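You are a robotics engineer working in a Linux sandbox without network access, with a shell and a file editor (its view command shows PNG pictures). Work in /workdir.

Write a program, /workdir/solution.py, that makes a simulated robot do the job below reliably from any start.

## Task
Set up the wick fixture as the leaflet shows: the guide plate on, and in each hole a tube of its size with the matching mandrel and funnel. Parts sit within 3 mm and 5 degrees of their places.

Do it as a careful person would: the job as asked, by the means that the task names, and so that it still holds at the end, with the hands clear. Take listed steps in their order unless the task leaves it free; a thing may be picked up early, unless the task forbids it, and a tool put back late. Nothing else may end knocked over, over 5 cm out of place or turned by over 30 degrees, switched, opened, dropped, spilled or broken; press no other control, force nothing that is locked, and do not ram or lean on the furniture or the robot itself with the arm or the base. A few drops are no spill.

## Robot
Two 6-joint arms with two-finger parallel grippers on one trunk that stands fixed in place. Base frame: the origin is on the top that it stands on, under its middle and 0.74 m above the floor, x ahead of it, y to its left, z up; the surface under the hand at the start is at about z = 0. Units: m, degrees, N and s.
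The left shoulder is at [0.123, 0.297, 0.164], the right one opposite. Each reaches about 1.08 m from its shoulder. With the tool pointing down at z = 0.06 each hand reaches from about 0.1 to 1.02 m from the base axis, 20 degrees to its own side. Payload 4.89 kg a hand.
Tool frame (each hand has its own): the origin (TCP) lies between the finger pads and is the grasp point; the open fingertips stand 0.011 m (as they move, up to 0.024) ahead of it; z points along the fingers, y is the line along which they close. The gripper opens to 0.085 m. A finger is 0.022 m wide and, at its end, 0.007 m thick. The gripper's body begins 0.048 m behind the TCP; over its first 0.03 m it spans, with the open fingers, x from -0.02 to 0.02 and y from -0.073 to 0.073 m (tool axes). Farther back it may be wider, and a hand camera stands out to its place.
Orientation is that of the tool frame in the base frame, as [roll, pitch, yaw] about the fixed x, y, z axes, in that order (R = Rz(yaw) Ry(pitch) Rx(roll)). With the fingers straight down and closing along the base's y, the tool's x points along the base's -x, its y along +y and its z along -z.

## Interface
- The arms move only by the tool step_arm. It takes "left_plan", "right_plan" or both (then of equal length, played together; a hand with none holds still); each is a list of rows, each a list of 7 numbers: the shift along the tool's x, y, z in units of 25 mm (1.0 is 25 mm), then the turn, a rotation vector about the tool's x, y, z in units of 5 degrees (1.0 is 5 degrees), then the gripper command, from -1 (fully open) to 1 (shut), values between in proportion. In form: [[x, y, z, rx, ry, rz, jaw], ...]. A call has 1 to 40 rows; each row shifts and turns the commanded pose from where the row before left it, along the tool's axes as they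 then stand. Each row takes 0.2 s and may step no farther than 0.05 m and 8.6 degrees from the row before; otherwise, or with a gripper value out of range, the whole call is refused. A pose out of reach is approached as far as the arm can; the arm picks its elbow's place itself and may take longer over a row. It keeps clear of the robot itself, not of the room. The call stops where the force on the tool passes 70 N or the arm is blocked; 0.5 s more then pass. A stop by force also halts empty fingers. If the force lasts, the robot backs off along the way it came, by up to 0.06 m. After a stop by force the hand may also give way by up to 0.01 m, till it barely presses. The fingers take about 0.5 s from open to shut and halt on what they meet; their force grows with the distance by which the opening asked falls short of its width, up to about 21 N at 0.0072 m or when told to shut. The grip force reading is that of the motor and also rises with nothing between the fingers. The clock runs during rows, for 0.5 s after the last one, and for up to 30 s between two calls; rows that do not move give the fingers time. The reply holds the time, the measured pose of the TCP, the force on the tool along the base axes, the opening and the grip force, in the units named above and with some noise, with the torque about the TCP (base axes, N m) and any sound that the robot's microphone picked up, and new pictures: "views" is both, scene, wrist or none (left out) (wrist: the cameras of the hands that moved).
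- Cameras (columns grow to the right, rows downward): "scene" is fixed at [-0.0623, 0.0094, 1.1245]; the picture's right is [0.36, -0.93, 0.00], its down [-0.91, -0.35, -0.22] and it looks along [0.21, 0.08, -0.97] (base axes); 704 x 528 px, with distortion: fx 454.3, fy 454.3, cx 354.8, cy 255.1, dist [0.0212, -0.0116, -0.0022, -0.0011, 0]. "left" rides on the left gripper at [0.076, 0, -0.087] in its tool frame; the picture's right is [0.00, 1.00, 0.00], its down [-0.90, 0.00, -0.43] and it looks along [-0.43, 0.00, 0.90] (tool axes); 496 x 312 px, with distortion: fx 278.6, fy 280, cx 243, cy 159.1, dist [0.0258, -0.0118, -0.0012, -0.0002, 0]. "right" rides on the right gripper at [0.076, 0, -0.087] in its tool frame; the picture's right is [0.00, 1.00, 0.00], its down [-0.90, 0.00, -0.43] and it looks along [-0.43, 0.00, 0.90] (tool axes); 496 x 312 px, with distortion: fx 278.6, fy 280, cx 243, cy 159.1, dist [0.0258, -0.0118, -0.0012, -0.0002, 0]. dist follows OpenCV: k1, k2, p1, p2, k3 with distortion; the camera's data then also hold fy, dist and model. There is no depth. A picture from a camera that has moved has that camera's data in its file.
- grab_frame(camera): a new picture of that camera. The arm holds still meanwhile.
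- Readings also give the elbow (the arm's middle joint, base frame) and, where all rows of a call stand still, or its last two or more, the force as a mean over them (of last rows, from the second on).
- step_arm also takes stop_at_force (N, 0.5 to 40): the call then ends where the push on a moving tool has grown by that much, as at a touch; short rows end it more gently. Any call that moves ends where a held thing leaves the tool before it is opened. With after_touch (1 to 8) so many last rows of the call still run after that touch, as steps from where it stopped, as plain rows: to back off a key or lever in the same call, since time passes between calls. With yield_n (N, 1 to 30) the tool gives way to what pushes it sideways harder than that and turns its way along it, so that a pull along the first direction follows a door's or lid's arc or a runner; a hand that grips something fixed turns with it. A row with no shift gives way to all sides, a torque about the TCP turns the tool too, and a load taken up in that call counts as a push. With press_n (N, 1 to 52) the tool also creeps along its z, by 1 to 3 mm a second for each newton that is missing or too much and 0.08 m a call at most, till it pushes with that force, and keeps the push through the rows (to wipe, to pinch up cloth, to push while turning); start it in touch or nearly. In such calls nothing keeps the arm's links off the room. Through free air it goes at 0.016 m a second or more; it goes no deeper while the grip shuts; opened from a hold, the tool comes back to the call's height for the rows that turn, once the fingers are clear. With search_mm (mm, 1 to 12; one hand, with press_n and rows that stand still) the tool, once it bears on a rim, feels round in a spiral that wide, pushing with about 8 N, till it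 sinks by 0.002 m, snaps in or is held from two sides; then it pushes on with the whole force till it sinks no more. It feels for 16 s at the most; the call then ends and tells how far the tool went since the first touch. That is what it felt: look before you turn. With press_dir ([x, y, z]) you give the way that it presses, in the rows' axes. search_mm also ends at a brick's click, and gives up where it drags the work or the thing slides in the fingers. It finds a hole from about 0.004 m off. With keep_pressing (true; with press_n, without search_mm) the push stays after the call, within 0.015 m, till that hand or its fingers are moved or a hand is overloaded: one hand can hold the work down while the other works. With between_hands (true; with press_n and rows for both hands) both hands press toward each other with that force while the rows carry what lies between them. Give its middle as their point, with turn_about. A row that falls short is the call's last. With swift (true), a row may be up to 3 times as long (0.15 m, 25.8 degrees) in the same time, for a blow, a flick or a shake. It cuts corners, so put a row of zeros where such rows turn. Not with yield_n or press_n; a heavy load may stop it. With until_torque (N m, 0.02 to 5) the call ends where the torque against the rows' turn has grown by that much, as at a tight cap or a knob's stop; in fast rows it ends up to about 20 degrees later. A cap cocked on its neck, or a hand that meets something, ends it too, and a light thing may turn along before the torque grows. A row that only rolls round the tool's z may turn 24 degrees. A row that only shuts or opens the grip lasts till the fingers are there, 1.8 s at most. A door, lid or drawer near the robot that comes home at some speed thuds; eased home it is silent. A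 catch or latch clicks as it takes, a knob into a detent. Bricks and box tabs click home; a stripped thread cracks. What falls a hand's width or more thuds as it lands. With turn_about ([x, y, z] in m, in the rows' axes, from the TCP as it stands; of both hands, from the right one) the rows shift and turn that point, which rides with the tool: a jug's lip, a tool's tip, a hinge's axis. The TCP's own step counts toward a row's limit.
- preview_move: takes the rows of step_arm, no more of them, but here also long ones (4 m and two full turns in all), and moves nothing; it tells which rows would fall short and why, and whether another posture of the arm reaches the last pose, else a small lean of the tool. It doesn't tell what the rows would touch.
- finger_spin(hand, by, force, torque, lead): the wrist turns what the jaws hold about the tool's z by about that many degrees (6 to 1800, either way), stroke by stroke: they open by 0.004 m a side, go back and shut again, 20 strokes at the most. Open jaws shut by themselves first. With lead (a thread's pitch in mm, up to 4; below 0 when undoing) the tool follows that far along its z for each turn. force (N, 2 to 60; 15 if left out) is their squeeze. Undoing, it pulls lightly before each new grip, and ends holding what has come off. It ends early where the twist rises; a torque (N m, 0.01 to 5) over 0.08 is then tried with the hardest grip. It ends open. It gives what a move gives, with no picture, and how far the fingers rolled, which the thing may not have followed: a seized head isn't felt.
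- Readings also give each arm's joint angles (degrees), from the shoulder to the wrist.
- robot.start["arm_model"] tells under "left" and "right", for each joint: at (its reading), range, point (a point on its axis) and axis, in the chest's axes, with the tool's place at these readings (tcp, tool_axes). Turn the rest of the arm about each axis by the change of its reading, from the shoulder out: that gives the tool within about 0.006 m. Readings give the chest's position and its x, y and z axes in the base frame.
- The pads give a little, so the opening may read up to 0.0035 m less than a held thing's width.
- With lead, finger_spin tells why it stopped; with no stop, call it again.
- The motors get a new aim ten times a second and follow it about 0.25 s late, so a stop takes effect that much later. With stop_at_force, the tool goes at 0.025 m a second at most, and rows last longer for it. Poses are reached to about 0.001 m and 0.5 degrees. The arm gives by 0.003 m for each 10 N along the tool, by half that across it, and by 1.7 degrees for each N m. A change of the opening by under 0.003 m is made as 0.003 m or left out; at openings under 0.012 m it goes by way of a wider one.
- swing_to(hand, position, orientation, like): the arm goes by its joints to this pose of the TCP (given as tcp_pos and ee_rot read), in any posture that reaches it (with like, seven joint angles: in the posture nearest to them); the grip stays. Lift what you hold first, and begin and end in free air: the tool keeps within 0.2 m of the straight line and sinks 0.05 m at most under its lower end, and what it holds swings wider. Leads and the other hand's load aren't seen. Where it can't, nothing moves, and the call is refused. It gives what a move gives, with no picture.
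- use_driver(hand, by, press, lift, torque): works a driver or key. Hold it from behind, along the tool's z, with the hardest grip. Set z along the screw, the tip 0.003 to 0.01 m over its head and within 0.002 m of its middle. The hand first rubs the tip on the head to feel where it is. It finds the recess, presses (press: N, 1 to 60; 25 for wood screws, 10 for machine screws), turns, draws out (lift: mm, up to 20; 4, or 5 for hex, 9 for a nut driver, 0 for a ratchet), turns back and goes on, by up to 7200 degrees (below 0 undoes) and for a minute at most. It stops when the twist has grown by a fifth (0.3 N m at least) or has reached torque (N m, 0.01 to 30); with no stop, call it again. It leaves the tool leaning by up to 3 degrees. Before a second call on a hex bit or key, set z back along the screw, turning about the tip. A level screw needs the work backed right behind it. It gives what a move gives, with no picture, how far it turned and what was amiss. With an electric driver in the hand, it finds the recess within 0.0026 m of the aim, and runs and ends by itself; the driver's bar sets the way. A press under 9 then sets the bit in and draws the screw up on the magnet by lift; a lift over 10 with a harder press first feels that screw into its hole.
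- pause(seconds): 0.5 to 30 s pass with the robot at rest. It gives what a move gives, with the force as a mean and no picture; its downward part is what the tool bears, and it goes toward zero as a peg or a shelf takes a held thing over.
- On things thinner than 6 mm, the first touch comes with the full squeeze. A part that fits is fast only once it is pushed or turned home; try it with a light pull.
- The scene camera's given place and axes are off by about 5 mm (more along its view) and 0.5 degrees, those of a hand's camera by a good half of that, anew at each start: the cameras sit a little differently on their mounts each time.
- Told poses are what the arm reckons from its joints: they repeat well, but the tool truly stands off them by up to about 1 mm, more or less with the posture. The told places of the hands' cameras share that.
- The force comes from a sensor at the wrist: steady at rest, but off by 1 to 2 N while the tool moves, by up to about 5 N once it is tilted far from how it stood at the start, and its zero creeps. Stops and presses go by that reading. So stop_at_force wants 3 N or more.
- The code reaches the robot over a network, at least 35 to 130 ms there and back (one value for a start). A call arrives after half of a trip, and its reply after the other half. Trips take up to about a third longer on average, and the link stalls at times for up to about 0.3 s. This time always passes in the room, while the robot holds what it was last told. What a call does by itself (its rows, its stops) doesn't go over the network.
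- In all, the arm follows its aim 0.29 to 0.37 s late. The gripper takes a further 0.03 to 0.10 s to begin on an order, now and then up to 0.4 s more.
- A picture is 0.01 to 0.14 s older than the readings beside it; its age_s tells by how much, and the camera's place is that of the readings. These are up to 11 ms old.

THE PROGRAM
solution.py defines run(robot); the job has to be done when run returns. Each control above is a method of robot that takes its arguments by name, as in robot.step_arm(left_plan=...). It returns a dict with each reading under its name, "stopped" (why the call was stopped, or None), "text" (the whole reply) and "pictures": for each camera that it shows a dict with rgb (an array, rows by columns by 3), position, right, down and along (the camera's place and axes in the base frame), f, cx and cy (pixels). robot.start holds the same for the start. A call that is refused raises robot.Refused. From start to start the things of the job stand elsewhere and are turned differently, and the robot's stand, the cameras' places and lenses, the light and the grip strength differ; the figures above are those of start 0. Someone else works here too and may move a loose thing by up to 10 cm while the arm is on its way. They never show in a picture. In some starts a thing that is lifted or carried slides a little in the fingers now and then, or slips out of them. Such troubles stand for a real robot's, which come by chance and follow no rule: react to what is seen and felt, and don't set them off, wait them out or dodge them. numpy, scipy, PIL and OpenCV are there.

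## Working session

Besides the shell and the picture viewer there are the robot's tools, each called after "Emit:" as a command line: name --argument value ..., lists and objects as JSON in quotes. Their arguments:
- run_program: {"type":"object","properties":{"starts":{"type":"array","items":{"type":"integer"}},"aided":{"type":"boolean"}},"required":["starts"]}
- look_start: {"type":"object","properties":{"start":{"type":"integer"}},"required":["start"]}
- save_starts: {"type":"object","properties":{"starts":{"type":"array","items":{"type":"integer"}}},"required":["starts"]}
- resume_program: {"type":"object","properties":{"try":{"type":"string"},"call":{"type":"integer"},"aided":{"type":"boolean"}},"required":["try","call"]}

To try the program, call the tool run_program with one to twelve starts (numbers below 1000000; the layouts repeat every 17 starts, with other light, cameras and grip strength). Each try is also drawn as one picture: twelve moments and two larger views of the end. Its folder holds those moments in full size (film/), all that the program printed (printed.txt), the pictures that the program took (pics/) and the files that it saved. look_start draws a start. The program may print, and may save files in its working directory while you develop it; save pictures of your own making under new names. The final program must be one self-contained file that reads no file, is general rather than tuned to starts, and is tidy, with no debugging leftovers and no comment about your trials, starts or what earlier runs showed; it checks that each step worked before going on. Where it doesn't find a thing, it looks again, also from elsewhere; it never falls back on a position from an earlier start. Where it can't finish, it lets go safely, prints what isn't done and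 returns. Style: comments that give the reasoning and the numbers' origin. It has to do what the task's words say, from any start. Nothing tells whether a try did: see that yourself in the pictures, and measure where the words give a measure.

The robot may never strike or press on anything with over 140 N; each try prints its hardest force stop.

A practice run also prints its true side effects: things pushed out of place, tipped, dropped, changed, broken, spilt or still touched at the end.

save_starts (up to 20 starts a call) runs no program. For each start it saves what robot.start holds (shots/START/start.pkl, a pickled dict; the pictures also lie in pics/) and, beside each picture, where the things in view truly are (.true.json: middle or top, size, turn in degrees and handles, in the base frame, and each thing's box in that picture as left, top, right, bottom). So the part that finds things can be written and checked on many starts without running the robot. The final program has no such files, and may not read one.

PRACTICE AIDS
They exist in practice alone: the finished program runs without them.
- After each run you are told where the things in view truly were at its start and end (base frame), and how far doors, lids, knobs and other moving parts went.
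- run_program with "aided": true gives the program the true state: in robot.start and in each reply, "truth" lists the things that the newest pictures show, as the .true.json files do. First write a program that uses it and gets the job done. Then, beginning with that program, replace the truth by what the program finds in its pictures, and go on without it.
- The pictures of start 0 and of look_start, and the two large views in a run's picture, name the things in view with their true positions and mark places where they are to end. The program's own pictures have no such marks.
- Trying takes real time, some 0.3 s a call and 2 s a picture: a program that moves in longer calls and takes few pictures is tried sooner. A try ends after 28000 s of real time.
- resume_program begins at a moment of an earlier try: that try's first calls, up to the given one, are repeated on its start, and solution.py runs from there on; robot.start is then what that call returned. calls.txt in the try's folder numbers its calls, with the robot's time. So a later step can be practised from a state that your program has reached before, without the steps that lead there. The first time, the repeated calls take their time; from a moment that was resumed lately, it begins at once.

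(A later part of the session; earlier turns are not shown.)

```bash
cd /workdir/dev; cat p1_model.py p2_vision.py
```

```text
"""Set up the wick fixture in the leaflet's order: guide plate, tubes, mandrels, funnels.

Everything is found with the hand cameras: a survey from above gives rough places, and a
model of each thing's edges is then fitted to close pictures, on the table, in the hand and in
its seat.  Lengths are in metres, angles in degrees, frames are 4 x 4 matrices in the base frame.
"""
import itertools
from contextlib import contextmanager, suppress
from dataclasses import dataclass, field

import cv2
import numpy as np
from scipy import fft, ndimage
from scipy.spatial.transform import Rotation

MM = 1e-3
UP = np.array([0.0, 0.0, 1.0])


class Setback(Exception):
    """A step did not work; it may be tried again after a new look."""


class NoWay(Setback):
    """An arm cannot get to a pose, and has not moved."""


# ---------------------------------------------------------------------------------- frames

def frame(position=(0, 0, 0), yaw=0.0, pitch=0.0, roll=0.0):
    matrix = np.eye(4)
    matrix[:3, :3] = Rotation.from_euler("xyz", [roll, pitch, yaw], degrees=True).as_matrix()
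    matrix[:3, 3] = position
    return matrix


def nudge(step):
    """The frame of a small step: three shifts, then a rotation vector in degrees."""
    matrix = np.eye(4)
    matrix[:3, :3] = Rotation.from_rotvec(step[3:6], degrees=True).as_matrix()
    matrix[:3, 3] = step[:3]
    return matrix


def shifted(pose, shift):
    moved = pose.copy()
    moved[:3, 3] += shift
    return moved


def turned_about(pose, pivot, turn):
    """A pose turned about a point by a rotation vector in the base frame."""
    return nudge(np.r_[pivot, turn]) @ shifted(pose, -np.asarray(pivot))


def apply(pose, points):
    return np.asarray(points, float) @ pose[:3, :3].T + pose[:3, 3]


def unit(vectors):
    return vectors / np.maximum(np.linalg.norm(vectors, axis=-1, keepdims=True), 1e-12)


def heading(vector):
    return float(np.degrees(np.arctan2(vector[1], vector[0])))


def wrap(angle):
    return (angle + 180.0) % 360.0 - 180.0


def along_axis(origin, axis):
    """A frame at origin whose z is axis, reached from upright by the shortest turn."""
    axis = unit(np.asarray(axis, float))
    slope = np.degrees(np.arccos(np.clip(axis[2], -1, 1)))
    return frame(origin, heading(axis), slope) @ frame(yaw=-heading(axis))


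def lean(pose):
    """The angle between a frame's z and the vertical."""
    return float(np.degrees(np.arccos(np.clip(pose[2, 2], -1, 1))))


inverse = np.linalg.inv
FINGERS_DOWN = frame(pitch=180.0)


def tool(position, yaw, pitch=0.0):
    """A tool pose whose jaws close level.

    At yaw 0 the camera is on the robot's side and looks ahead.  A positive pitch raises the
    camera over the fingers, a negative one lowers it beside them.
    """
    return frame(position, yaw, pitch) @ FINGERS_DOWN


def tools(coordinates):
    """Tool poses for rows of x, y, z, yaw, pitch, roll."""
    poses = np.tile(np.eye(4), (len(coordinates), 1, 1))
    poses[:, :3, :3] = Rotation.from_euler("xyz", coordinates[:, :2:-1], degrees=True).as_matrix()
    poses[:, :3, 3] = coordinates[:, :3]
    return poses @ FINGERS_DOWN


def tool_angles(pose):
    """Yaw, pitch and roll of a tool pose, as tool() counts them."""
    return Rotation.from_matrix((pose @ FINGERS_DOWN)[:3, :3]).as_euler("xyz", degrees=True)[::-1]


# ------------------------------------------------------------------------------- the parts
# Sizes are the parts' own, triangulated from hand-camera pictures.  Bars have their x along
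# their length and their origin in the middle of the top face.

SEATS = (-0.0675, -0.0225, 0.0225, 0.0675)      # 45 mm pitch, in the block and in both racks
SEAT_IS_WIDE = (True, False, False, True)       # the leaflet's and the block's 12, 10, 10, 12 mm
POSTS = (-0.105, 0.105)
BLOCK_SIZE = (0.240, 0.060, 0.030)
PLATE_SIZE = (0.240, 0.036, 0.010)
RACK_SIZE = (0.180, 0.044, 0.040)
PLATE_TOP = 0.072                               # plate lying on the posts' shoulders
PIN_TOP = 0.086
RACK_FLOOR = 0.005
SHEET_WIDTH, SHEET_HEIGHT, SHEET_LEAN, STAND_DEPTH = 0.420, 0.297, 29.0, 0.195


# ---------------------------------------------------------------------- solids and clearance

@dataclass
class Solid:
    """A box whose upright edges are rounded by radius; with no length and width, a cylinder."""
    pose: np.ndarray
    half: tuple
    radius: float = 0.0


def bar_solid(pose, size):
    return Solid(pose @ frame((0, 0, -size[2] / 2)), tuple(np.array(size) / 2))


def cylinder(start, end, radius):
    start, end = np.asarray(start, float), np.asarray(end, float)
    return Solid(along_axis((start + end) / 2, end - start),
                 (0.0, 0.0, np.linalg.norm(end - start) / 2), radius)


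def gap_to_solids(centres, radii, solids):
    """For each pose (first axis), the least gap between its balls and the solids."""
    gap = np.ones(len(centres))
    for solid in solids:
        local = np.abs((centres - solid.pose[:3, 3]) @ solid.pose[:3, :3]) - solid.half
        side = np.hypot(np.maximum(local[..., 0], 0), np.maximum(local[..., 1], 0)) - solid.radius
        distance = np.hypot(np.maximum(side, 0), np.maximum(local[..., 2], 0))
        gap = np.minimum(gap, (distance - radii).min(axis=1))
    return gap


def gap_to_links(centres, radii, start, end, radius):
    """The same for one capsule that moves with the pose."""
    span = (end - start)[:, None]
    offset = centres - start[:, None]
    share = np.clip((offset * span).sum(-1) / (span * span).sum(-1), 0, 1)
    return (np.linalg.norm(offset - share[..., None] * span, axis=-1) - radii).min(axis=1) - radius


# The mast between the arms: foot, bracket and pole, as large as preview_move takes them.
MAST = [cylinder((0, 0, 0), (0, 0, 0.042), 0.051),
        cylinder((0, 0, 0), (0, 0, 0.090), 0.036),
        Solid(frame((-0.010, 0, 0.093)), (0.089, 0.036, 0.013)),
        cylinder((0.002, 0, 0.10), (-0.038, 0, 0.26), 0.017),
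        cylinder((-0.038, 0, 0.26), (-0.192, 0, 0.90), 0.045)]


PAD = 0.011     # half the width of a pad; its last 22 mm are what grips


def fingertip(opening):
    """How far the fingertips stand ahead of the TCP: 11 mm when open, 24 mm when shut."""
    return 0.024 - 0.013 * (max(opening - 0.010, 0.0) / 0.075) ** 2.3


def hand_balls(opening):
    """Rows of x, y, z, radius in the tool frame that fill the fingers, gripper and camera."""
    tip, half = fingertip(opening), opening / 2
    balls = []
    for side in (-1, 1):
        balls += [(x, side * (half + 0.004), tip - back, 0.0045)
                  for x in (-0.007, 0.0, 0.007) for back in (0.0045, 0.012)]
        balls += [(x, side * (half + 0.008), tip - 0.023, 0.008) for x in (-0.004, 0.004)]
        balls += [(0, side * (half + 0.011), tip - 0.038, 0.013),
                  (0, side * (half + 0.015), tip - 0.055, 0.017),
                  (0, side * (0.038 + 0.35 * half), -0.060, 0.023),
                  (0, side * 0.045, -0.082, 0.023)]
    balls += [(0, 0, -0.070, 0.025), (0, 0, -0.100, 0.042), (0.050, 0, -0.112, 0.018),
              (0.083, -0.006, -0.103, 0.018), (0.083, 0.006, -0.103, 0.018)]
    return np.array(balls)


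class Arm:
    """Where an arm's links are for given tool poses, elbow up as it stands at the start.

    The lengths are the distances between the joint axes in robot.start["arm_model"].
    """
    SHOULDER_HEIGHT, UPPER, FORE, WRIST, REACH_BACK = 0.164, 0.425, 0.392, 0.100, 0.242
    UPPER_ASIDE, FORE_ASIDE, TOOL_ASIDE = 0.138, 0.007, 0.134

    def __init__(self, base):
        self.base = np.array([base[0], base[1], 0.0])
        self.inward = np.sign(base[1])          # the two arms mirror each other

    def bearing(self, points):
        offset = np.atleast_2d(points)[:, :2] - self.base[:2]
        aside = np.clip(self.TOOL_ASIDE / np.linalg.norm(offset, axis=1), -1, 1)
        return np.arctan2(offset[:, 1], offset[:, 0]) + self.inward * np.arcsin(aside)

    def links(self, poses):
        """Capsules (start, end, radius) by name, and whether each pose is within the joints' range."""
        pointing = poses[:, :3, 2]
        wrist = poses[:, :3, 3] - self.REACH_BACK * pointing
        bearing = self.bearing(wrist)
        ahead = np.stack([np.cos(bearing), np.sin(bearing), 0 * bearing], axis=1)
        aside = self.inward * np.cross(ahead, UP)
        wrist_axis = self.inward * unit(np.cross(aside, pointing))
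        fore_end = wrist - self.WRIST * wrist_axis - self.TOOL_ASIDE * aside
        shoulder = self.base + self.SHOULDER_HEIGHT * UP + 0 * ahead
        out, up = ((fore_end - shoulder) * ahead).sum(1), (fore_end - shoulder)[:, 2]
        bend = np.arccos(np.clip((out ** 2 + up ** 2 - self.UPPER ** 2 - self.FORE ** 2)
                                 / (2 * self.UPPER * self.FORE), -1, 1))
        raise_ = np.arctan2(out, up) - np.arctan2(self.FORE * np.sin(bend),
                                                  self.UPPER + self.FORE * np.cos(bend))
        elbow = shoulder + self.UPPER * (np.sin(raise_)[:, None] * ahead + np.cos(raise_)[:, None] * UP)
        # Limits: a few degrees inside the joints' ranges, and away from the straight elbow
        # and the straight wrist, where small tool moves need large joint moves.
        roll_cosine = -(poses[:, :3, 0] * wrist_axis).sum(1)
        within = ((np.linalg.norm((wrist - self.base)[:, :2], axis=1) > self.TOOL_ASIDE + 0.02)
                  & (bend > np.radians(15)) & (bend < np.radians(161))
                  & (raise_ > np.radians(-90)) & (np.abs(bearing) < np.radians(150))
                  & (np.abs((aside * pointing).sum(1)) < 0.91)
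                  & (roll_cosine > np.cos(np.radians(170))))
        return {"base": (self.base + 0 * ahead, self.base + 0.183 * UP + 0 * ahead, 0.075),
                "shoulder": (shoulder, shoulder + 0.158 * aside, 0.062),
                "upper": (shoulder + self.UPPER_ASIDE * aside, elbow + self.UPPER_ASIDE * aside, 0.055),
                "elbow": (elbow, elbow + 0.147 * aside, 0.060),
                "fore": (elbow + self.FORE_ASIDE * aside, fore_end + self.FORE_ASIDE * aside, 0.045),
                "wrist 1": (fore_end - 0.013 * aside, fore_end + 0.127 * aside, 0.048),
                "wrist 2": (wrist - 0.110 * wrist_axis, wrist + 0.010 * wrist_axis, 0.043),
                "wrist 3": (wrist - 0.020 * pointing, wrist + 0.130 * pointing, 0.043)}, within

    def solids(self, pose, opening, margin=0.035):
        """The arm as an obstacle for the other one."""
        links, _ = self.links(pose[None])
        solids = []
        for start, end, radius in links.values():
            cap = radius * unit(end[0] - start[0])
            solids.append(cylinder(start[0] - cap, end[0] + cap, radius + margin))
        return solids + [Solid(pose @ frame((0.035, 0, -0.050)), (0.070, 0.035 + opening / 2, 0.075))]

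    def gaps(self, poses, opening, room, robot, load=None):
        """For each pose, the gap to the room and the gap to the robot itself.

        load holds the balls of a held thing in the tool frame.  Out of reach counts as no gap.
        """
        links, within = self.links(poses)

        def balls_of(names):
            counts = [12 if name in ("upper", "fore") else 5 for name in names]
            centres = [np.linspace(links[name][0], links[name][1], count, axis=1)
                       for name, count in zip(names, counts)]
            return np.concatenate(centres, axis=1), np.repeat([links[name][2] for name in names], counts)

        carried = hand_balls(opening) if load is None else np.vstack([hand_balls(opening), load])
        centres = carried[:, :3] @ poses[:, :3, :3].transpose(0, 2, 1) + poses[:, None, :3, 3]
        wrist_centres, wrist_radii = balls_of(["wrist 1", "wrist 2", "wrist 3"])
        end = np.concatenate([centres, wrist_centres], axis=1), np.r_[carried[:, 3], wrist_radii]
        arm_centres, arm_radii = balls_of(["shoulder", "upper", "elbow", "fore"])
        whole = np.concatenate([end[0], arm_centres], axis=1), np.r_[end[1], arm_radii]
        # The fingertips may go down to the table; the rest of the hand has to stay off it.
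        above_table = (end[0][..., 2] - end[1] + np.where(end[1] < 0.01, 0.012, 0)).min(axis=1)
        room_gap = np.minimum(gap_to_solids(*whole, room), above_table)
        # The radii of these three include the margin that the robot keeps from itself.
        robot_gap = np.min([gap_to_links(*end, *links["base"][:2], 0.090),
                            gap_to_links(*end, *links["shoulder"][:2], 0.068),
                            gap_to_links(*end, *links["upper"][:2], 0.086),
                            gap_to_solids(*whole, robot)], axis=0)
        return room_gap, np.where(within, robot_gap, -1.0)


# -------------------------------------------------------------------------- edge models

def line_edges(start, end, count):
    start, end = np.asarray(start, float), np.asarray(end, float)
    shares = (np.arange(count)[:, None] + 0.5) / count
    return np.hstack([start + shares * (end - start), np.tile(unit(end - start), (count, 1))])


def circle_edges(centre, radius, count):
    angle = np.arange(count) * 2 * np.pi / count
    radial = np.stack([np.cos(angle), np.sin(angle), 0 * angle], axis=1)
    return np.hstack([centre + radius * radial, np.cross(UP, radial)])


@dataclass
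class Bar:
    """A flat bar with holes (place along it, diameter).  Edges are rows of point and tangent."""
    size: tuple
    holes: tuple = ()

    def top_edges(self):
        length, width = self.size[0] / 2, self.size[1] / 2
        edges = [line_edges((-length, side * width, 0), (length, side * width, 0), 40) for side in (-1, 1)]
        edges += [line_edges((side * length, -width, 0), (side * length, width, 0), 14) for side in (-1, 1)]
        return np.vstack(edges + [circle_edges((place, 0, 0), bore / 2, 16) for place, bore in self.holes])

    def edges(self, eye):
        """What an eye at this place in the bar's frame sees: the top, and the foot of near sides."""
        top = self.top_edges()
        outward = np.isclose(np.abs(top[:, :2]), np.array(self.size[:2]) / 2) * np.sign(top[:, :2])
        near = (outward * (eye[:2] - top[:, :2])).sum(1) > 0
        return np.vstack([top, top[near] - (0, 0, self.size[2], 0, 0, 0)])


@dataclass
class Turned:
    """A round part standing on its origin: a profile of (height, radius), and such circles inside it."""
    profile: tuple
    inside: tuple = ()          # the first is its mouth
    shown_from: float = 0.0     # below this height it is inside a hole

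    @property
    def length(self):
        return self.profile[-1][0]

    @property
    def radius(self):
        return max(radius for _, radius in self.profile)

    def radius_at(self, height):
        return np.interp(height, *np.transpose(self.profile), left=0, right=0)

    def sunk(self, depth):
        return Turned(self.profile, self.inside, depth)

    def edges(self, eye):
        # At its very outline a glossy part mirrors what is behind it, so it looks a little thinner.
< truncated 17 characters > [(height, radius - 0.35 * MM) for height, radius in self.profile]
        edges = [circle_edges((0, 0, height), radius, 32) for height, radius in (profile[0], profile[-1])]
        distance, bearing = np.hypot(eye[0], eye[1]), np.arctan2(eye[1], eye[0])
        for (low, low_radius), (high, high_radius) in zip(profile, profile[1:]):
            # The outline of a cone is where its surface normal is square to the line of sight.
            cosine = (low_radius + (high_radius - low_radius) / (high - low) * (eye[2] - low)) / max(distance, MM)
            if abs(cosine) < 1:
                for angle in bearing + np.arccos(cosine) * np.array([-1, 1]):
                    radial = np.array([np.cos(angle), np.sin(angle), 0])
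                    edges.append(line_edges(low * UP + low_radius * radial, high * UP + high_radius * radial,
                                            int(np.clip((high - low) / (1.5 * MM), 1, 45))))
            if low_radius == high_radius and low > 0:
                edges.append(circle_edges((0, 0, low), low_radius, 24))
        edges = np.vstack(edges)
        # Drop what the part itself hides, by stepping from each point toward the eye.
        sight = edges[:, None, :3] + unit(eye - edges[:, :3])[:, None] * np.geomspace(0.5, 40, 14)[:, None] * MM
        hidden = (np.hypot(sight[..., 0], sight[..., 1]) < self.radius_at(sight[..., 2]) - 0.45 * MM).any(axis=1)
        edges = [edges[~hidden & (edges[:, 2] >= self.shown_from)]]
        for height, radius in self.inside if eye[2] > self.length else ():
            circle = circle_edges((0, 0, height), radius, 24)
            at_mouth = circle[:, :2] + (eye[:2] - circle[:, :2]) * (self.length - height) / (eye[2] - height)
            edges.append(circle[np.linalg.norm(at_mouth, axis=1) < self.inside[0][1] + 0.1 * MM])
        return np.vstack(edges)


@dataclass
class Ends:
    """The two ends of a rod, as far as its point could reach."""
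    rod: Turned

    def edges(self, eye):
        edges = self.rod.edges(eye)
        return edges[np.minimum(edges[:, 2], self.rod.length - edges[:, 2]) <= self.rod.profile[1][0]]


BLOCK = Bar(BLOCK_SIZE, tuple((seat, 0.0129 if wide else 0.0109) for seat, wide in zip(SEATS, SEAT_IS_WIDE)))
PLATE = Bar(PLATE_SIZE, BLOCK.holes + tuple((post, 0.0087) for post in POSTS))
RACK = Bar(RACK_SIZE)
# By kind and by whether it is the wide one.
SHAPES = {
    ("tube", True): Turned(((0, 0.003), (0.013, 0.006), (0.110, 0.006)), ((0.110, 0.005),)),
    ("tube", False): Turned(((0, 0.003), (0.012, 0.005), (0.110, 0.005)), ((0.110, 0.004),)),
    ("mandrel", True): Turned(((0, 0.0013), (0.006, 0.0043), (0.125, 0.0043))),
    ("mandrel", False): Turned(((0, 0.0013), (0.006, 0.0033), (0.125, 0.0033))),
    ("funnel", True): Turned(((0, 0.010), (0.0125, 0.010), (0.022, 0.014), (0.032, 0.014)),
                             ((0.032, 0.0127), (0.0235, 0.0127), (0.0135, 0.0055))),
    ("funnel", False): Turned(((0, 0.009), (0.0130, 0.009), (0.022, 0.014), (0.032, 0.014)),
                              ((0.032, 0.0127), (0.0235, 0.0127), (0.0135, 0.0045))),
}


# ----------------------------------------------------------------------------- pictures

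def camera_frame(picture):
    axes = np.column_stack([picture["right"], picture["down"], picture["along"]])
    matrix = frame(picture["position"])
    matrix[:3, :3] = Rotation.from_matrix(axes).as_matrix()
    return matrix


def edge_field(image, blur):
    """Edges as complex numbers: twice their direction, and a size that levels off toward 1.

    Doubling the angle makes dark-to-light and light-to-dark alike, which the metal parts need:
    they mirror the room and may be either.  Logarithms make shade and full light alike.
    """
    level = cv2.GaussianBlur(np.log(image + 12), (0, 0), blur)
    slope = (cv2.Sobel(level, cv2.CV_32F, 1, 0) + 1j * cv2.Sobel(level, cv2.CV_32F, 0, 1)) * blur / 8
    return ((slope ** 2).sum(-1) / ((np.abs(slope) ** 2).sum(-1) + 0.07 ** 2)).astype(np.complex64)


@dataclass
class Mount:
    """Where a camera sits on its tool as told, and the step from there to where it really is."""
    told: np.ndarray
    fix: np.ndarray = field(default_factory=lambda: np.eye(4))


class View:
    """A hand-camera picture with its lens and place, and what of it the robot itself hides."""

    def __init__(self, picture, mount, opening):
        self.image = picture["rgb"].astype(np.float32)
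        self.focal = np.array([picture["f"], picture.get("fy", picture["f"])])
        self.centre = np.array([picture["cx"], picture["cy"]])
        self.distortion = np.array(picture.get("dist", np.zeros(5)), float)
        self.told, self.mount = camera_frame(picture), mount
        self.tool = self.told @ inverse(mount.told)
        self.nearest = np.full(self.image.shape[:2], np.inf, np.float32)
        self.hide_hand(self.tool, opening)
        self.fingers, self.nearest = self.nearest, np.full_like(self.nearest, np.inf)
        self.opening = opening
        self._fields = {}

    @property
    def camera(self):
        return self.told @ self.mount.fix

    def pixels(self, points):
        """Pixels of points in the camera's frame."""
        depth = np.maximum(points[..., 2], 0.01)
        # Far outside the picture the lens polynomial would fold back into it.
        x, y = np.clip(points[..., 0] / depth, -1.2, 1.2), np.clip(points[..., 1] / depth, -1.2, 1.2)
        k1, k2, p1, p2, k3 = self.distortion
        square = x * x + y * y
        radial = 1 + square * (k1 + square * (k2 + square * k3))
        return np.stack([x * radial + 2 * p1 * x * y + p2 * (square + 2 * x * x),
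                         y * radial + 2 * p2 * x * y + p1 * (square + 2 * y * y)], axis=-1) * self.focal + self.centre

    def hide_balls(self, centres, radii):
        centres = apply(inverse(self.camera), centres)
        ring = circle_edges((0, 0, 0), 1.0, 16)[:, :3]
        for centre, radius in zip(centres, radii):
            if centre[2] > radius + 0.01:
                self._hide(apply(along_axis(centre, centre), 1.05 * radius * ring), centre[2])

    def hide_hand(self, pose, opening):
        balls = hand_balls(opening)
        self.hide_balls(apply(pose, balls[:, :3]), balls[:, 3] + MM)

    def hide_solids(self, solids):
        for solid in solids:
            corners = np.array(list(itertools.product((-1, 1), repeat=3))) * solid.half
            rim = corners[:, None] + circle_edges((0, 0, 0), solid.radius, 8)[None, :, :3]
            points = apply(inverse(self.camera) @ solid.pose, rim.reshape(-1, 3))
            # Points along its chords stand in for corners that lie behind the camera.
            points = np.linspace(points, points[::-1], 9).reshape(-1, 3)
            points = points[points[:, 2] > 0.02]
            if len(points) > 2:
                self._hide(points, points[:, 2].min())

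    def _hide(self, points, depth):
        patch = np.zeros(self.nearest.shape, np.uint8)
        cv2.fillConvexPoly(patch, cv2.convexHull(np.round(self.pixels(points)).astype(np.int32)), 1)
        np.minimum(self.nearest, depth, out=self.nearest, where=patch > 0)

    def shows(self, points):
        """Pixels of points in the camera's frame, their array index, and which are in plain view."""
        pixels = self.pixels(points)
        rows, columns = self.nearest.shape
        inside = ((pixels >= 3) & (pixels <= (columns - 4, rows - 4))).all(-1) & (points[..., 2] > 0.02)
        index = np.round(pixels * inside[..., None]).astype(np.int32)
        index = index[..., 1], index[..., 0]
        depth = points[..., 2] - 3 * MM
        # The camera looks along the gap between the pads, so the fingers hide nothing in it.
        in_gap = np.abs(apply(self.mount.told @ self.mount.fix, points)[..., 1]) < self.opening / 2 + 1.5 * MM
        return pixels, index, inside & (self.nearest[index] > depth) & (in_gap | (self.fingers[index] > depth))

    def trace(self, poses, edges):
        """Like shows(), with unit normals, for edges at one or many poses in the camera's frame."""
        turn = np.swapaxes(poses[..., :3, :3], -1, -2)
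        points = edges[:, :3] @ turn + poses[..., None, :3, 3]
        pixels, index, shown = self.shows(points)
        tangents = unit(self.pixels(points + 0.1 * MM * edges[:, 3:] @ turn) - pixels)
        return pixels, index, shown, tangents[..., ::-1] * (1, -1)

    def field(self, blur):
        if blur not in self._fields:
            self._fields[blur] = edge_field(self.image, blur)
        return self._fields[blur]

    def find_edges(self, pixels, normals, reach):
        """For each pixel, the offset along its normal to the best edge near it, and its contrast (0 to 1)."""
        offsets = np.arange(-np.ceil(reach) - 1.5, np.ceil(reach) + 1.6, 0.5)
        line = pixels[:, None] + offsets[:, None] * normals[:, None]
        across = normals[:, None, ::-1] * (1, -1)
        profile = np.mean([cv2.remap(self.image, (line + side * across).astype(np.float32), None, cv2.INTER_CUBIC,
                                     borderMode=cv2.BORDER_REPLICATE) for side in (-0.8, 0, 0.8)], axis=0)
        slope = np.linalg.norm(profile[:, 3:] - profile[:, :-3], axis=-1)
        level = (profile[:, 3:] + profile[:, :-3]).mean(-1)[:, 1:-1] / 2
        offsets = offsets[2:-2][:-1] + 0.25
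        before, here, after = slope[:, :-2], slope[:, 1:-1], slope[:, 2:]
        contrast = here / (here + 0.12 * level + 5) * ((here >= before) & (here > after))
        best = np.argmax(contrast * np.exp(-0.5 * (offsets / reach) ** 2), axis=1)
        pick = np.arange(len(pixels)), best
        bend = np.minimum((before + after - 2 * here)[pick], -1e-6)
        return offsets[best] + np.clip(0.25 * (before - after)[pick] / bend, -0.25, 0.25), contrast[pick]


# ------------------------------------------------------------------ fitting models to pictures

def best_match(views, shape, poses, blur=1.5, stay=0.0):
    """Of many poses near one another, the one whose edges the pictures bear out best, and its score.

    stay is the score that a pose loses by lying 10 mm or more from the middle one.
    """
    poses = np.asarray(poses)
    total, count, in_sight = np.zeros((3, len(poses)))
    for view in views:
        in_camera = inverse(view.camera) @ poses
        edges = shape.edges(inverse(in_camera[len(poses) // 2])[:3, 3])
        _, index, shown, normals = view.trace(in_camera, edges)
        total += (shown * (view.field(blur)[index] * (normals[..., 0] - 1j * normals[..., 1]) ** 2).real).sum(1)
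        count, in_sight = count + shown.sum(1), np.maximum(in_sight, shown.mean(1))
    # A pose must not gain by being mostly out of sight.
    scores = total / np.maximum(count, 1) * np.minimum(in_sight / 0.7, 1)
    moved = (poses - poses[len(poses) // 2])[:, :3] @ np.column_stack([edges[::10, :3], np.ones(len(edges[::10]))]).T
    best = np.argmax(scores - stay * np.minimum(np.linalg.norm(moved, axis=1).mean(1) / 0.010, 1))
    return poses[best], float(scores[best])


def around(pose, pivot=None, **spans):
    """A grid of poses about one; spans are (half range, step) for x, y, z, yaw, pitch in pivot's frame."""
    pivot = pose if pivot is None else pivot
    axes = [np.arange(-round(span / step), round(span / step) + 1) * step
            for span, step in (spans.get(name, (0, 1)) for name in ("x", "y", "z", "yaw", "pitch", "roll"))]
    return pivot @ tools(np.array(list(itertools.product(*axes)))) @ FINGERS_DOWN @ inverse(pivot) @ pose


def align(views, shape, in_camera, spread, reaches):
    """Adjust numbers till the shape's edges lie on the pictures' edges.

    in_camera(numbers, view) gives the shape's pose in that camera; spread is how far each number
    may be from zero.  Returns the numbers and the share of shown edge that was found within a pixel.
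    """
    spread = np.asarray(spread, float)
    scaled = np.zeros(len(spread))
    for reach in reaches:
        found = []
        for view in views:
            pose = in_camera(scaled * spread, view)
            edges = shape.edges(inverse(pose)[:3, 3])
            pixels, _, shown, normals = view.trace(pose, edges)
            if shown.any():
                offsets, contrast = view.find_edges(pixels[shown], normals[shown], reach)
                found.append((view, edges[shown, :3], pixels[shown] + offsets[:, None] * normals[shown],
                              normals[shown], contrast))
        if sum(len(match[1]) for match in found) < 20:
            return scaled * spread, 0.0

        def misfit(numbers):
            return np.concatenate([((view.pixels(apply(in_camera(numbers * spread, view), points)) - target)
                                    * normals).sum(1) for view, points, target, normals, _ in found])

        contrast = np.concatenate([match[4] for match in found])
        error = misfit(scaled)
        slopes = np.stack([(misfit(scaled + 0.01 * one) - error) / 0.01 for one in np.eye(len(spread))], axis=1)
        step = np.zeros(len(spread))
        for _ in range(8):
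            # Edges count by their contrast, and fade out where they disagree with the rest.
            weight = contrast ** 2 / (1 + ((error + slopes @ step) / (0.5 * reach)) ** 2) ** 2
            step = -np.linalg.solve(slopes.T * weight @ slopes + np.eye(len(spread)),
                                    slopes.T * weight @ error + scaled)
        scaled += step
    return scaled * spread, float(np.mean((np.abs(misfit(scaled)) < 1.0) & (contrast > 0.4)))


def fit(views, shape, pose, spread, pivot=None, reaches=(3, 2, 1.5, 1.5)):
    """Refine a pose; spread is in mm and degrees along pivot's axes."""
    pivot = pose if pivot is None else pivot
    rest = inverse(pivot) @ pose

    def in_camera(step, view):
        return inverse(view.camera) @ pivot @ nudge(step) @ rest

    step, support = align(views, shape, in_camera, np.multiply(spread, [MM] * 3 + [1] * 3), reaches)
    return pivot @ nudge(step) @ rest, support


def settle(views, shape, grid, spread, pivot=None):
    """The best of a grid of poses, refined, with a score sharp enough to choose between such results."""
    pose, _ = best_match(views, shape, grid, stay=0.03)
    pose, _ = fit(views, shape, pose, spread, pivot)
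    return best_match(views, shape, [pose], blur=1.0)


def calibrate(views, block):
    """Find from pictures of the block how one camera really sits, and where that arm finds the block."""
    mount = views[0].mount

    def in_camera(numbers, view):
        return inverse(view.told @ mount.fix @ nudge(numbers[6:])) @ block @ nudge(numbers[:6])

    # The block lies flat at a known height; the camera is told to 3 mm and 0.3 degrees.
    spread = [10 * MM, 10 * MM, 0.1 * MM, 0.02, 0.02, 3.0] + [3 * MM] * 3 + [0.4] * 3
    numbers, support = align(views, BLOCK, in_camera, spread, (9, 7, 5, 3, 2, 1.5, 1.5))
    mount.fix = mount.fix @ nudge(numbers[6:])
    return block @ nudge(numbers[:6]), support
```

```bash
cd /workdir/dev; cat p3_hand.py p4_search.py
```

```text
# ------------------------------------------------------------------------------ moving a hand

ROOM_MARGIN = 0.012     # on the way; the places of things are known to a few millimetres
ROBOT_MARGIN = 0.005    # the model of the robot's own limits is good to about 4 mm
FULLY_OPEN = 0.085
STRIDE = 0.045          # a row may step 0.05 m


def between(start, end, stride, turn):
    """Even steps from one row of x, y, z, yaw, pitch, roll to another, without the first."""
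    count = max(np.linalg.norm((end - start)[:3]) / stride, np.linalg.norm((end - start)[3:]) / turn, 1)
    return np.linspace(start, end, int(np.ceil(count)) + 1)[1:]


class Hand:
    """One arm with its gripper and camera."""

    def __init__(self, robot, side):
        self.robot, self.side = robot, side
        self.arm = Arm(robot.start["arm_model"][side]["point"][0])
        self._read(robot.start)
        self.aim = self.pose.copy()     # the commanded pose, from which the next rows count
        self.mount = Mount(inverse(self.pose) @ camera_frame(robot.start["pictures"][side]))
        self.asked_opening = FULLY_OPEN
        self.block = None               # where this arm finds the fixture; each arm errs in its own way

    def _read(self, reply):
        roll, pitch, yaw = reply[self.side + "_ee_rot"]
        self.pose = frame(reply[self.side + "_tcp_pos"], yaw, pitch, roll)
        self.opening = reply[self.side + "_gripper_width"]
        self.force = np.array(reply[self.side + "_wrist_force"])

    def _rows(self, poses):
        steps = inverse(np.concatenate([self.aim[None], poses[:-1]])) @ poses
        turns = Rotation.from_matrix(steps[:, :3, :3]).as_rotvec(degrees=True)
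        jaw = np.full((len(poses), 1), 1 - 2 * self.asked_opening / FULLY_OPEN)
        return np.hstack([steps[:, :3, 3] / 0.025, turns / 5, jaw]).tolist()

    def _play(self, poses, **options):
        reply = self.robot.step_arm(**{self.side + "_plan": self._rows(poses)}, **options)
        self._read(reply)
        self.aim = poses[-1].copy()
        return reply

    def coordinates(self, pose):
        """x, y, z, yaw, pitch, roll, with the yaw counted the way the last joint can turn."""
        yaw, pitch, roll = tool_angles(pose)
        bearing = np.degrees(self.arm.bearing(apply(pose, (0, 0, -Arm.REACH_BACK)))[0])
        return np.array([*pose[:3, 3], bearing + wrap(yaw - bearing), pitch, roll])

    def _way(self, corners, stride):
        rows, last = [], self.coordinates(self.aim)
        for corner in corners:
            # The arm lags 0.3 s, so a still row keeps it from cutting the corner and lets it settle.
            rows += [*between(last, corner, stride, 8.0), corner]
            last = corner
        return tools(np.array(rows))

    def can_follow(self, corners):
        poses = self._way(corners, STRIDE)
        poses = poses[::-int(np.ceil(len(poses) / 40))][::-1]
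        return "fall short" not in self.robot.preview_move(**{self.side + "_plan": self._rows(poses)})["text"]

    def follow(self, corners, stride=STRIDE):
        """Go through free air from corner to corner (rows of coordinates), stride metres a row."""
        poses = self._way(corners, stride)
        for first in range(0, len(poses), 40):
            self._arrive(poses[first:first + 40])
        if np.linalg.norm((poses[-1] - self.pose)[:3, 3]) > 1.5 * MM:
            self._arrive(poses[[-1, -1]])

    def _arrive(self, poses):
        reply = self._play(poses)
        error = inverse(self.aim) @ self.pose
        off, turn = np.linalg.norm(error[:3, 3]), Rotation.from_matrix(error[:3, :3]).as_rotvec(degrees=True)
        if reply["stopped"] or off > 15 * MM or np.linalg.norm(turn) > 3:
            self.aim = self.pose.copy()
            raise Setback(reply["stopped"] or f"the {self.side} arm was held up on its way")
        # Each move lands about 0.3 mm and 0.3 degrees off, at random, so a running mean tells where
        # the command really is.  A larger miss is real: rows count in axes that are known no better.
        self.aim = self.aim @ nudge(np.r_[error[:3, 3] * (1.0 if off > 1.5 * MM else 0.3), 0.3 * turn])

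    def line_to(self, pose, stride=0.03):
        start, end = self.coordinates(self.aim), self.coordinates(pose)
        end[3] = start[3] + wrap(end[3] - start[3])
        self.follow([end], stride)

    def feel(self, shift, force, stride=4 * MM):
        """Shift slowly till the push grows by force; tells whether the whole way was free."""
        start = self.aim
        count = int(np.clip(np.ceil(np.linalg.norm(shift) / stride), 1, 40))
        poses = np.array([shifted(start, np.multiply(shift, row / count)) for row in range(1, count + 1)])
        if not self._play(poses, stop_at_force=force)["stopped"]:
            return True
        way = unit(np.asarray(shift, float))
        self.aim = shifted(start, way * (way @ (self.pose - start)[:3, 3]))
        return False

    def search(self, force, width):
        """Press straight down and feel round in a spiral till what is held sinks."""
        self._play(np.array([self.aim] * 2), press_n=force, search_mm=width / MM, press_dir=(-self.aim[2, :3]).tolist())
        self.aim = self.pose.copy()

    def rock(self, upright, pivot, force):
        """Press straight down and rock about a point, out from upright and back, till what is held sinks.

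        The turns of the spiral are 0.6 degrees apart, which is the play of a tube at the block,
        and those on the way back lie between them.
        """
        start = shifted(upright, pivot - apply(upright @ inverse(self.pose), pivot))
        slopes = 0.25 * np.sqrt(np.arange(112))
        tilts = slopes * np.exp(2j * np.pi * slopes / 0.6)
        poses = np.array([turned_about(start, pivot, (tilt.real, tilt.imag, 0)) for tilt in np.r_[tilts, -tilts[::-1]]])
        for first in range(0, len(poses), 8):
            reply = self._play(poses[first:first + 8], press_n=force, press_dir=(-self.aim[2, :3]).tolist())
            if reply["stopped"] or (self.aim - self.pose)[2, 3] > 3 * MM:
                break
        dbg("  rocked", first + 8, self.force)  #D
        self.aim = self.pose.copy() if reply["stopped"] else shifted(self.aim, (self.pose - self.aim)[2, 3] * UP)

    def wipe(self, shift, force):
        """Shift sideways while pressing straight down."""
        poses = np.array([shifted(self.aim, shift * share) for share in np.linspace(0, 1, 12)])
        self._play(poses, press_n=force, press_dir=(-self.aim[2, :3]).tolist())
        self.aim = self.pose.copy()

    def grip(self, opening):
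        self.asked_opening = opening
        self._play(self.aim[None])

    @property
    def holding(self):
        """Fingers that were told to shut stay open by at least the thinnest part's 6.6 mm."""
        return self.asked_opening == 0 and self.opening > 0.004

    def look(self):
        return View(self.robot.grab_frame(camera=self.side)["pictures"][self.side], self.mount, self.opening)


def route(start, goal, gaps):
    """Corners of a clear way between two rows of coordinates, or None.

    gaps(poses) gives the gaps to the room and to the robot.  Near its ends a way may be as tight
    as they are.  Plain ways are tried first; then trees are grown from both ends till they meet.
    """
    ends = np.array([start, goal])
    end_gaps = np.array(gaps(tools(ends)))
    margins = np.array([[ROOM_MARGIN], [ROBOT_MARGIN]])
    scale = np.array([1, 1, 1, 0.0015, 0.003, 0.003])       # metres that a degree counts for

    def clear(first, second):
        rows = between(first, second, 0.010, 3.0)
        from_ends = np.linalg.norm((rows[:, None] - ends) * scale, axis=-1)
        needed = np.minimum(margins, (end_gaps[:, None] - 2 * MM + 0.1 * from_ends).min(-1))
        return bool((np.array(gaps(tools(rows))) > needed).all())

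    def straighten(corners):
        way, here = [], 0
        while here < len(corners) - 1:
            here = next(there for there in range(len(corners) - 1, here, -1)
                        if there == here + 1 or clear(corners[here], corners[there]))
            way.append(corners[here])
        return way

    if clear(start, goal):
        return [goal]
    for height in max(start[2], goal[2]) + np.array([0.001, 0.03, 0.06, 0.10, 0.15, 0.22]):
        corners = [start, np.r_[start[:2], height, start[3:]], np.r_[goal[:2], height, goal[3:]], goal]
        if all(clear(*leg) for leg in zip(corners, corners[1:])):
            return straighten(corners)

    chance = np.random.default_rng(0)
    low = ends.min(0) - (0.12, 0.12, 0.0, 30, 0, 0)
    high = ends.max(0) + (0.20, 0.12, 0.20, 30, 0, 0)
    trees = [[start]], [[goal]]
    for attempt in range(500):
        own, other = trees[attempt % 2], trees[1 - attempt % 2]
        sample = chance.uniform(low, high)
        branch = min(own, key=lambda way: np.linalg.norm((way[-1] - sample) * scale))
        step = sample - branch[-1]
        corner = branch[-1] + step * min(1.0, chance.uniform(0.03, 0.2) / np.linalg.norm(step * scale))
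        if clear(branch[-1], corner):
            own.append(branch + [corner])
            meeting = min(other, key=lambda way: np.linalg.norm((way[-1] - corner) * scale))
            if clear(corner, meeting[-1]):
                corners = own[-1] + meeting[::-1]
                return straighten(corners[::-1] if attempt % 2 else corners)
    return None


# ------------------------------------------------------------------- searching the whole table

CELL = 3 * MM           # two pixels of a survey picture
CORNER = np.array([-0.20, -0.76])
CELLS = (540, 360)      # rows along y, columns along x: all that the arms can reach ahead


def from_above(views, height, measure):
    """Map measure(image) onto a level plane: its mean over the views that see each cell, and which are seen."""
    rows, columns = np.indices(CELLS)
    plane = np.stack([CORNER[0] + CELL * columns, CORNER[1] + CELL * rows, np.full(CELLS, height)], axis=-1)
    total, count = 0, np.zeros(CELLS, np.float32)
    for view in views:
        pixels, _, shown = view.shows(apply(inverse(view.camera), plane))
        # Blur first, so that a close picture's fine detail is not sampled at random.
        blur = 0.4 * CELL * view.focal[0] / max(view.camera[2, 3] - height, 0.05)
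        flat = cv2.remap(cv2.GaussianBlur(view.image, (0, 0), blur), pixels.astype(np.float32), None,
                         cv2.INTER_LINEAR, borderMode=cv2.BORDER_REPLICATE)
        total, count = total + shown * measure(flat), count + shown
    return total / np.maximum(count, 1), (count > 0).astype(np.float32)


def peaks(scores, count, apart):
    """Indices of the highest local maxima, at least apart metres from each other."""
    scores, found = scores.copy(), []
    rows, columns = np.indices(CELLS)
    for _ in range(count):
        row, column = np.unravel_index(scores.argmax(), CELLS)
        found.append((row, column))
        scores[np.hypot(rows - row, columns - column) < apart / CELL] = -np.inf
    return found


def cell_place(cell):
    return CORNER + CELL * np.array(cell[::-1])


def edge_map(views, height):
    return from_above(views, height, lambda flat: edge_field(flat, 1.0))


def bar_candidates(edge_maps, edges, height, count):
    """The places on a map of edges where an outline fits best."""
    found, seen = map(fft.fft2, edge_maps)
    best, best_yaw = np.full(CELLS, -1.0), np.zeros(CELLS)
    for yaw in range(0, 180, 2):
        points, tangents = (apply(frame(yaw=yaw), part) for part in np.hsplit(edges, 2))
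        cells = tuple(np.round(-points[:, 1::-1] / CELL).astype(int).T)
        template, where = np.zeros(CELLS, np.complex64), np.zeros(CELLS, np.float32)
        np.add.at(template, cells, -(tangents[:, 0] - 1j * tangents[:, 1]) ** 2)
        np.add.at(where, cells, 1)
        # Up to a quarter of the outline may be hidden without loss.
        scores = (fft.ifft2(found * fft.fft2(template)).real
                  / np.maximum(fft.ifft2(seen * fft.fft2(where)).real, 0.75 * len(edges)))
        best_yaw[scores > best] = yaw
        best = np.maximum(best, scores)
    return [frame((*cell_place(cell), height), best_yaw[cell]) for cell in peaks(best, count, 0.025)]


def find_bars(views, shape, count):
    """Poses and scores of a bar lying on the table, best first, each at a place of its own."""
    matches = [best_match(views, shape, around(pose, x=(0.006, 0.002), y=(0.004, 0.002), yaw=(2, 1)))
               for pose in bar_candidates(edge_map(views, shape.size[2]), shape.top_edges(), shape.size[2], count)]
    found = []
    for pose, score in sorted(matches, key=lambda match: -match[1]):
        if all((np.abs(inverse(other) @ pose)[:2, 3] > shape.size[:2]).any() for other, _ in found):
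            found.append((pose, score))
    return found


def lying(shape, place, yaw, slope=None):
    """The pose of a round part on its side, its middle over place and its top toward yaw.

    slope is how far that top is raised; left out, it rests on the table alone, which tips a funnel.
    """
    if slope is None:
        slope = 10 if shape.profile[-1][1] > shape.profile[1][1] else 0
    rise, run = np.sin(np.radians(slope)), np.cos(np.radians(slope))
    height = max(radius * run + (shape.length / 2 - along) * rise for along, radius in shape.profile)
    return frame((*place[:2], height), yaw, 90 - slope) @ frame((0, 0, -shape.length / 2))


def level_at(shape, pose):
    """The level frame at the middle of a fallen part, with x toward its top."""
    return frame(apply(pose, shape.length / 2 * UP), heading(pose[:2, 2]))


def find_fallen_rods(views, earlier, shape):
    """Rough poses of a rod that lies or leans where the earlier pictures show none, best first."""
    outline = Bar((shape.length, 2 * shape.radius, 0)).top_edges()
    matches = []
    for height in shape.radius + np.array([0, 0.018, 0.035, PLATE_TOP]):
        (now, seen), (before, seen_before) = edge_map(views, height), edge_map(earlier, height)
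        for level in bar_candidates(((now - before) * seen_before, seen), outline, height, 3):
            pose = level @ frame(pitch=90) @ frame((0, 0, -shape.length / 2))
            pose, score = best_match(views, shape, around(pose, level, y=(0.004, 0.001), yaw=(3, 1.5)))
            matches.append((pose, score - max(best_match(earlier, shape, [pose])[1], 0)))
    found = []
    for pose, score in sorted(matches, key=lambda match: -match[1]):
        if score > 0.15 and all(np.linalg.norm((level_at(shape, pose) - level_at(shape, other))[:2, 3]) > 0.04 for other in found):
            found.append(pose)
            dbg("   fallen", level_at(shape, pose), score)  #D
    return found


def fit_fallen_rod(views, shape, pose, flat):
    """A fallen rod's pose and score.  Its sides fit either way round, so its ends alone tell which is the point."""
    def refined(pose):
        return fit(views, shape, pose, (3, 2, 0.1, 0.05, 0.2, 2) if flat else (3, 2, 2, 0.05, 2, 2), level_at(shape, pose))[0]

    free = {} if flat else dict(z=(0.006, 0.002), pitch=(4.5, 1.5))
    pose, _ = best_match(views, shape, around(pose, level_at(shape, pose), y=(0.003, 0.001), yaw=(3, 1), **free))
    pose, ends, ways = refined(pose), Ends(shape), []
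    for way in (pose, pose @ frame(shape.length * UP, roll=180)):
        way = refined(best_match(views, shape, around(way, z=(0.030, 0.002)))[0])
        ways.append(refined(best_match(views, ends, around(way, z=(0.008, 0.0005)), blur=1.0)[0]))
    dbg("   ends", flat, [round(best_match(views, ends, [way], blur=0.7)[1], 2) for way in ways], [round(best_match(views, shape, [way], blur=1.0)[1], 2) for way in ways])  #D
    pose = max(ways, key=lambda way: best_match(views, ends, [way], blur=0.7)[1])
    return best_match(views, shape, [pose], blur=1.0)


def match_fallen_rod(views, shape, guess):
    """The pose and score of a rod within a few centimetres of a guess: on the table, leaning, or on something."""
    level = level_at(shape, guess)
    rests = [lying(shape, level[:3, 3], heading(level[:2, 0]), slope) for slope in sorted(range(-50, 51, 5), key=abs)]
    rests += [shifted(rests[0], height * UP) for height in (BLOCK_SIZE[2], RACK_SIZE[2], PLATE_TOP)]
    rough = [best_match(views, shape, around(rest, level, x=(0.024, 0.008), y=(0.012, 0.002), yaw=(12, 2)), blur=2.0)
             for rest in rests]
    flat, score = fit_fallen_rod(views, shape, rough[0][0], True)
    others = [fit_fallen_rod(views, shape, pose, False) for pose, _ in sorted(rough, key=lambda match: -match[1])[:3]]
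    # With more freedom any outline fits a little better, so another pose has to fit clearly better.
    best = max(others, key=lambda match: match[1])
    return best if best[1] > score + 0.05 else (flat, score)


def tint(image, red):
    """How red, or else how blue, each pixel is; copper and grey give about 0."""
    reds, greens, blues = np.moveaxis(image, -1, 0)
    excess = reds - 2.2 * greens + 0.4 * blues if red else blues - 0.9 * greens - 0.9 * reds
    return np.clip(4 * excess / (reds + greens + blues + 40), 0, 1)


def spot_map(views, height, red, size):
    """Spots of a colour at a height, less their surroundings, so that a large coloured thing gives none."""
    colour, _ = from_above(views, height, lambda flat: tint(flat, red))
    return ndimage.gaussian_filter(colour, size / CELL) - 2 * ndimage.gaussian_filter(colour, 4 * size / CELL)


def funnel_candidates(views, wide, count):
    """Places and strengths of spots like a funnel: the wide ones are red, the narrow ones blue."""
    spots = spot_map(views, 0.018, wide, 0.008)
    return [(cell_place(cell), spots[cell]) for cell in peaks(spots, count, 0.025)]


# The funnels printed on the leaflet: height up the sheet, and places across it (mm) of red and blue ones.
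PRINTED = ((67, (-93, -159), (-115, -137)), (101, (57, -7), (35, 14)), (128, (117,), (158,)))


def find_leaflet(views):
    """The frame at the middle of the leaflet's foot, with x to its back, and the share of its spots seen."""
    marks = []
    for height, *places in PRINTED:
        for red, across in zip((True, False), places):
            points = apply(frame(pitch=SHEET_LEAN), [(0, place * MM, height * MM) for place in across])
            spots = np.clip(spot_map(views, points[0, 2] + 2 * MM, red, 0.005), 0, None)
            marks += [(point, np.tanh(spots / 0.05)) for point in points]
    best = np.eye(4), 0.0
    for yaw in np.arange(-45, 45.1, 1.0):
        scores = np.mean([np.roll(spots, np.round(-apply(frame(yaw=yaw), point)[1::-1] / CELL).astype(int), (0, 1))
                          for point, spots in marks], axis=0)
        if scores.max() > best[1]:
            best = frame((*cell_place(np.unravel_index(scores.argmax(), CELLS)), 0), yaw), float(scores.max())
    return best
```

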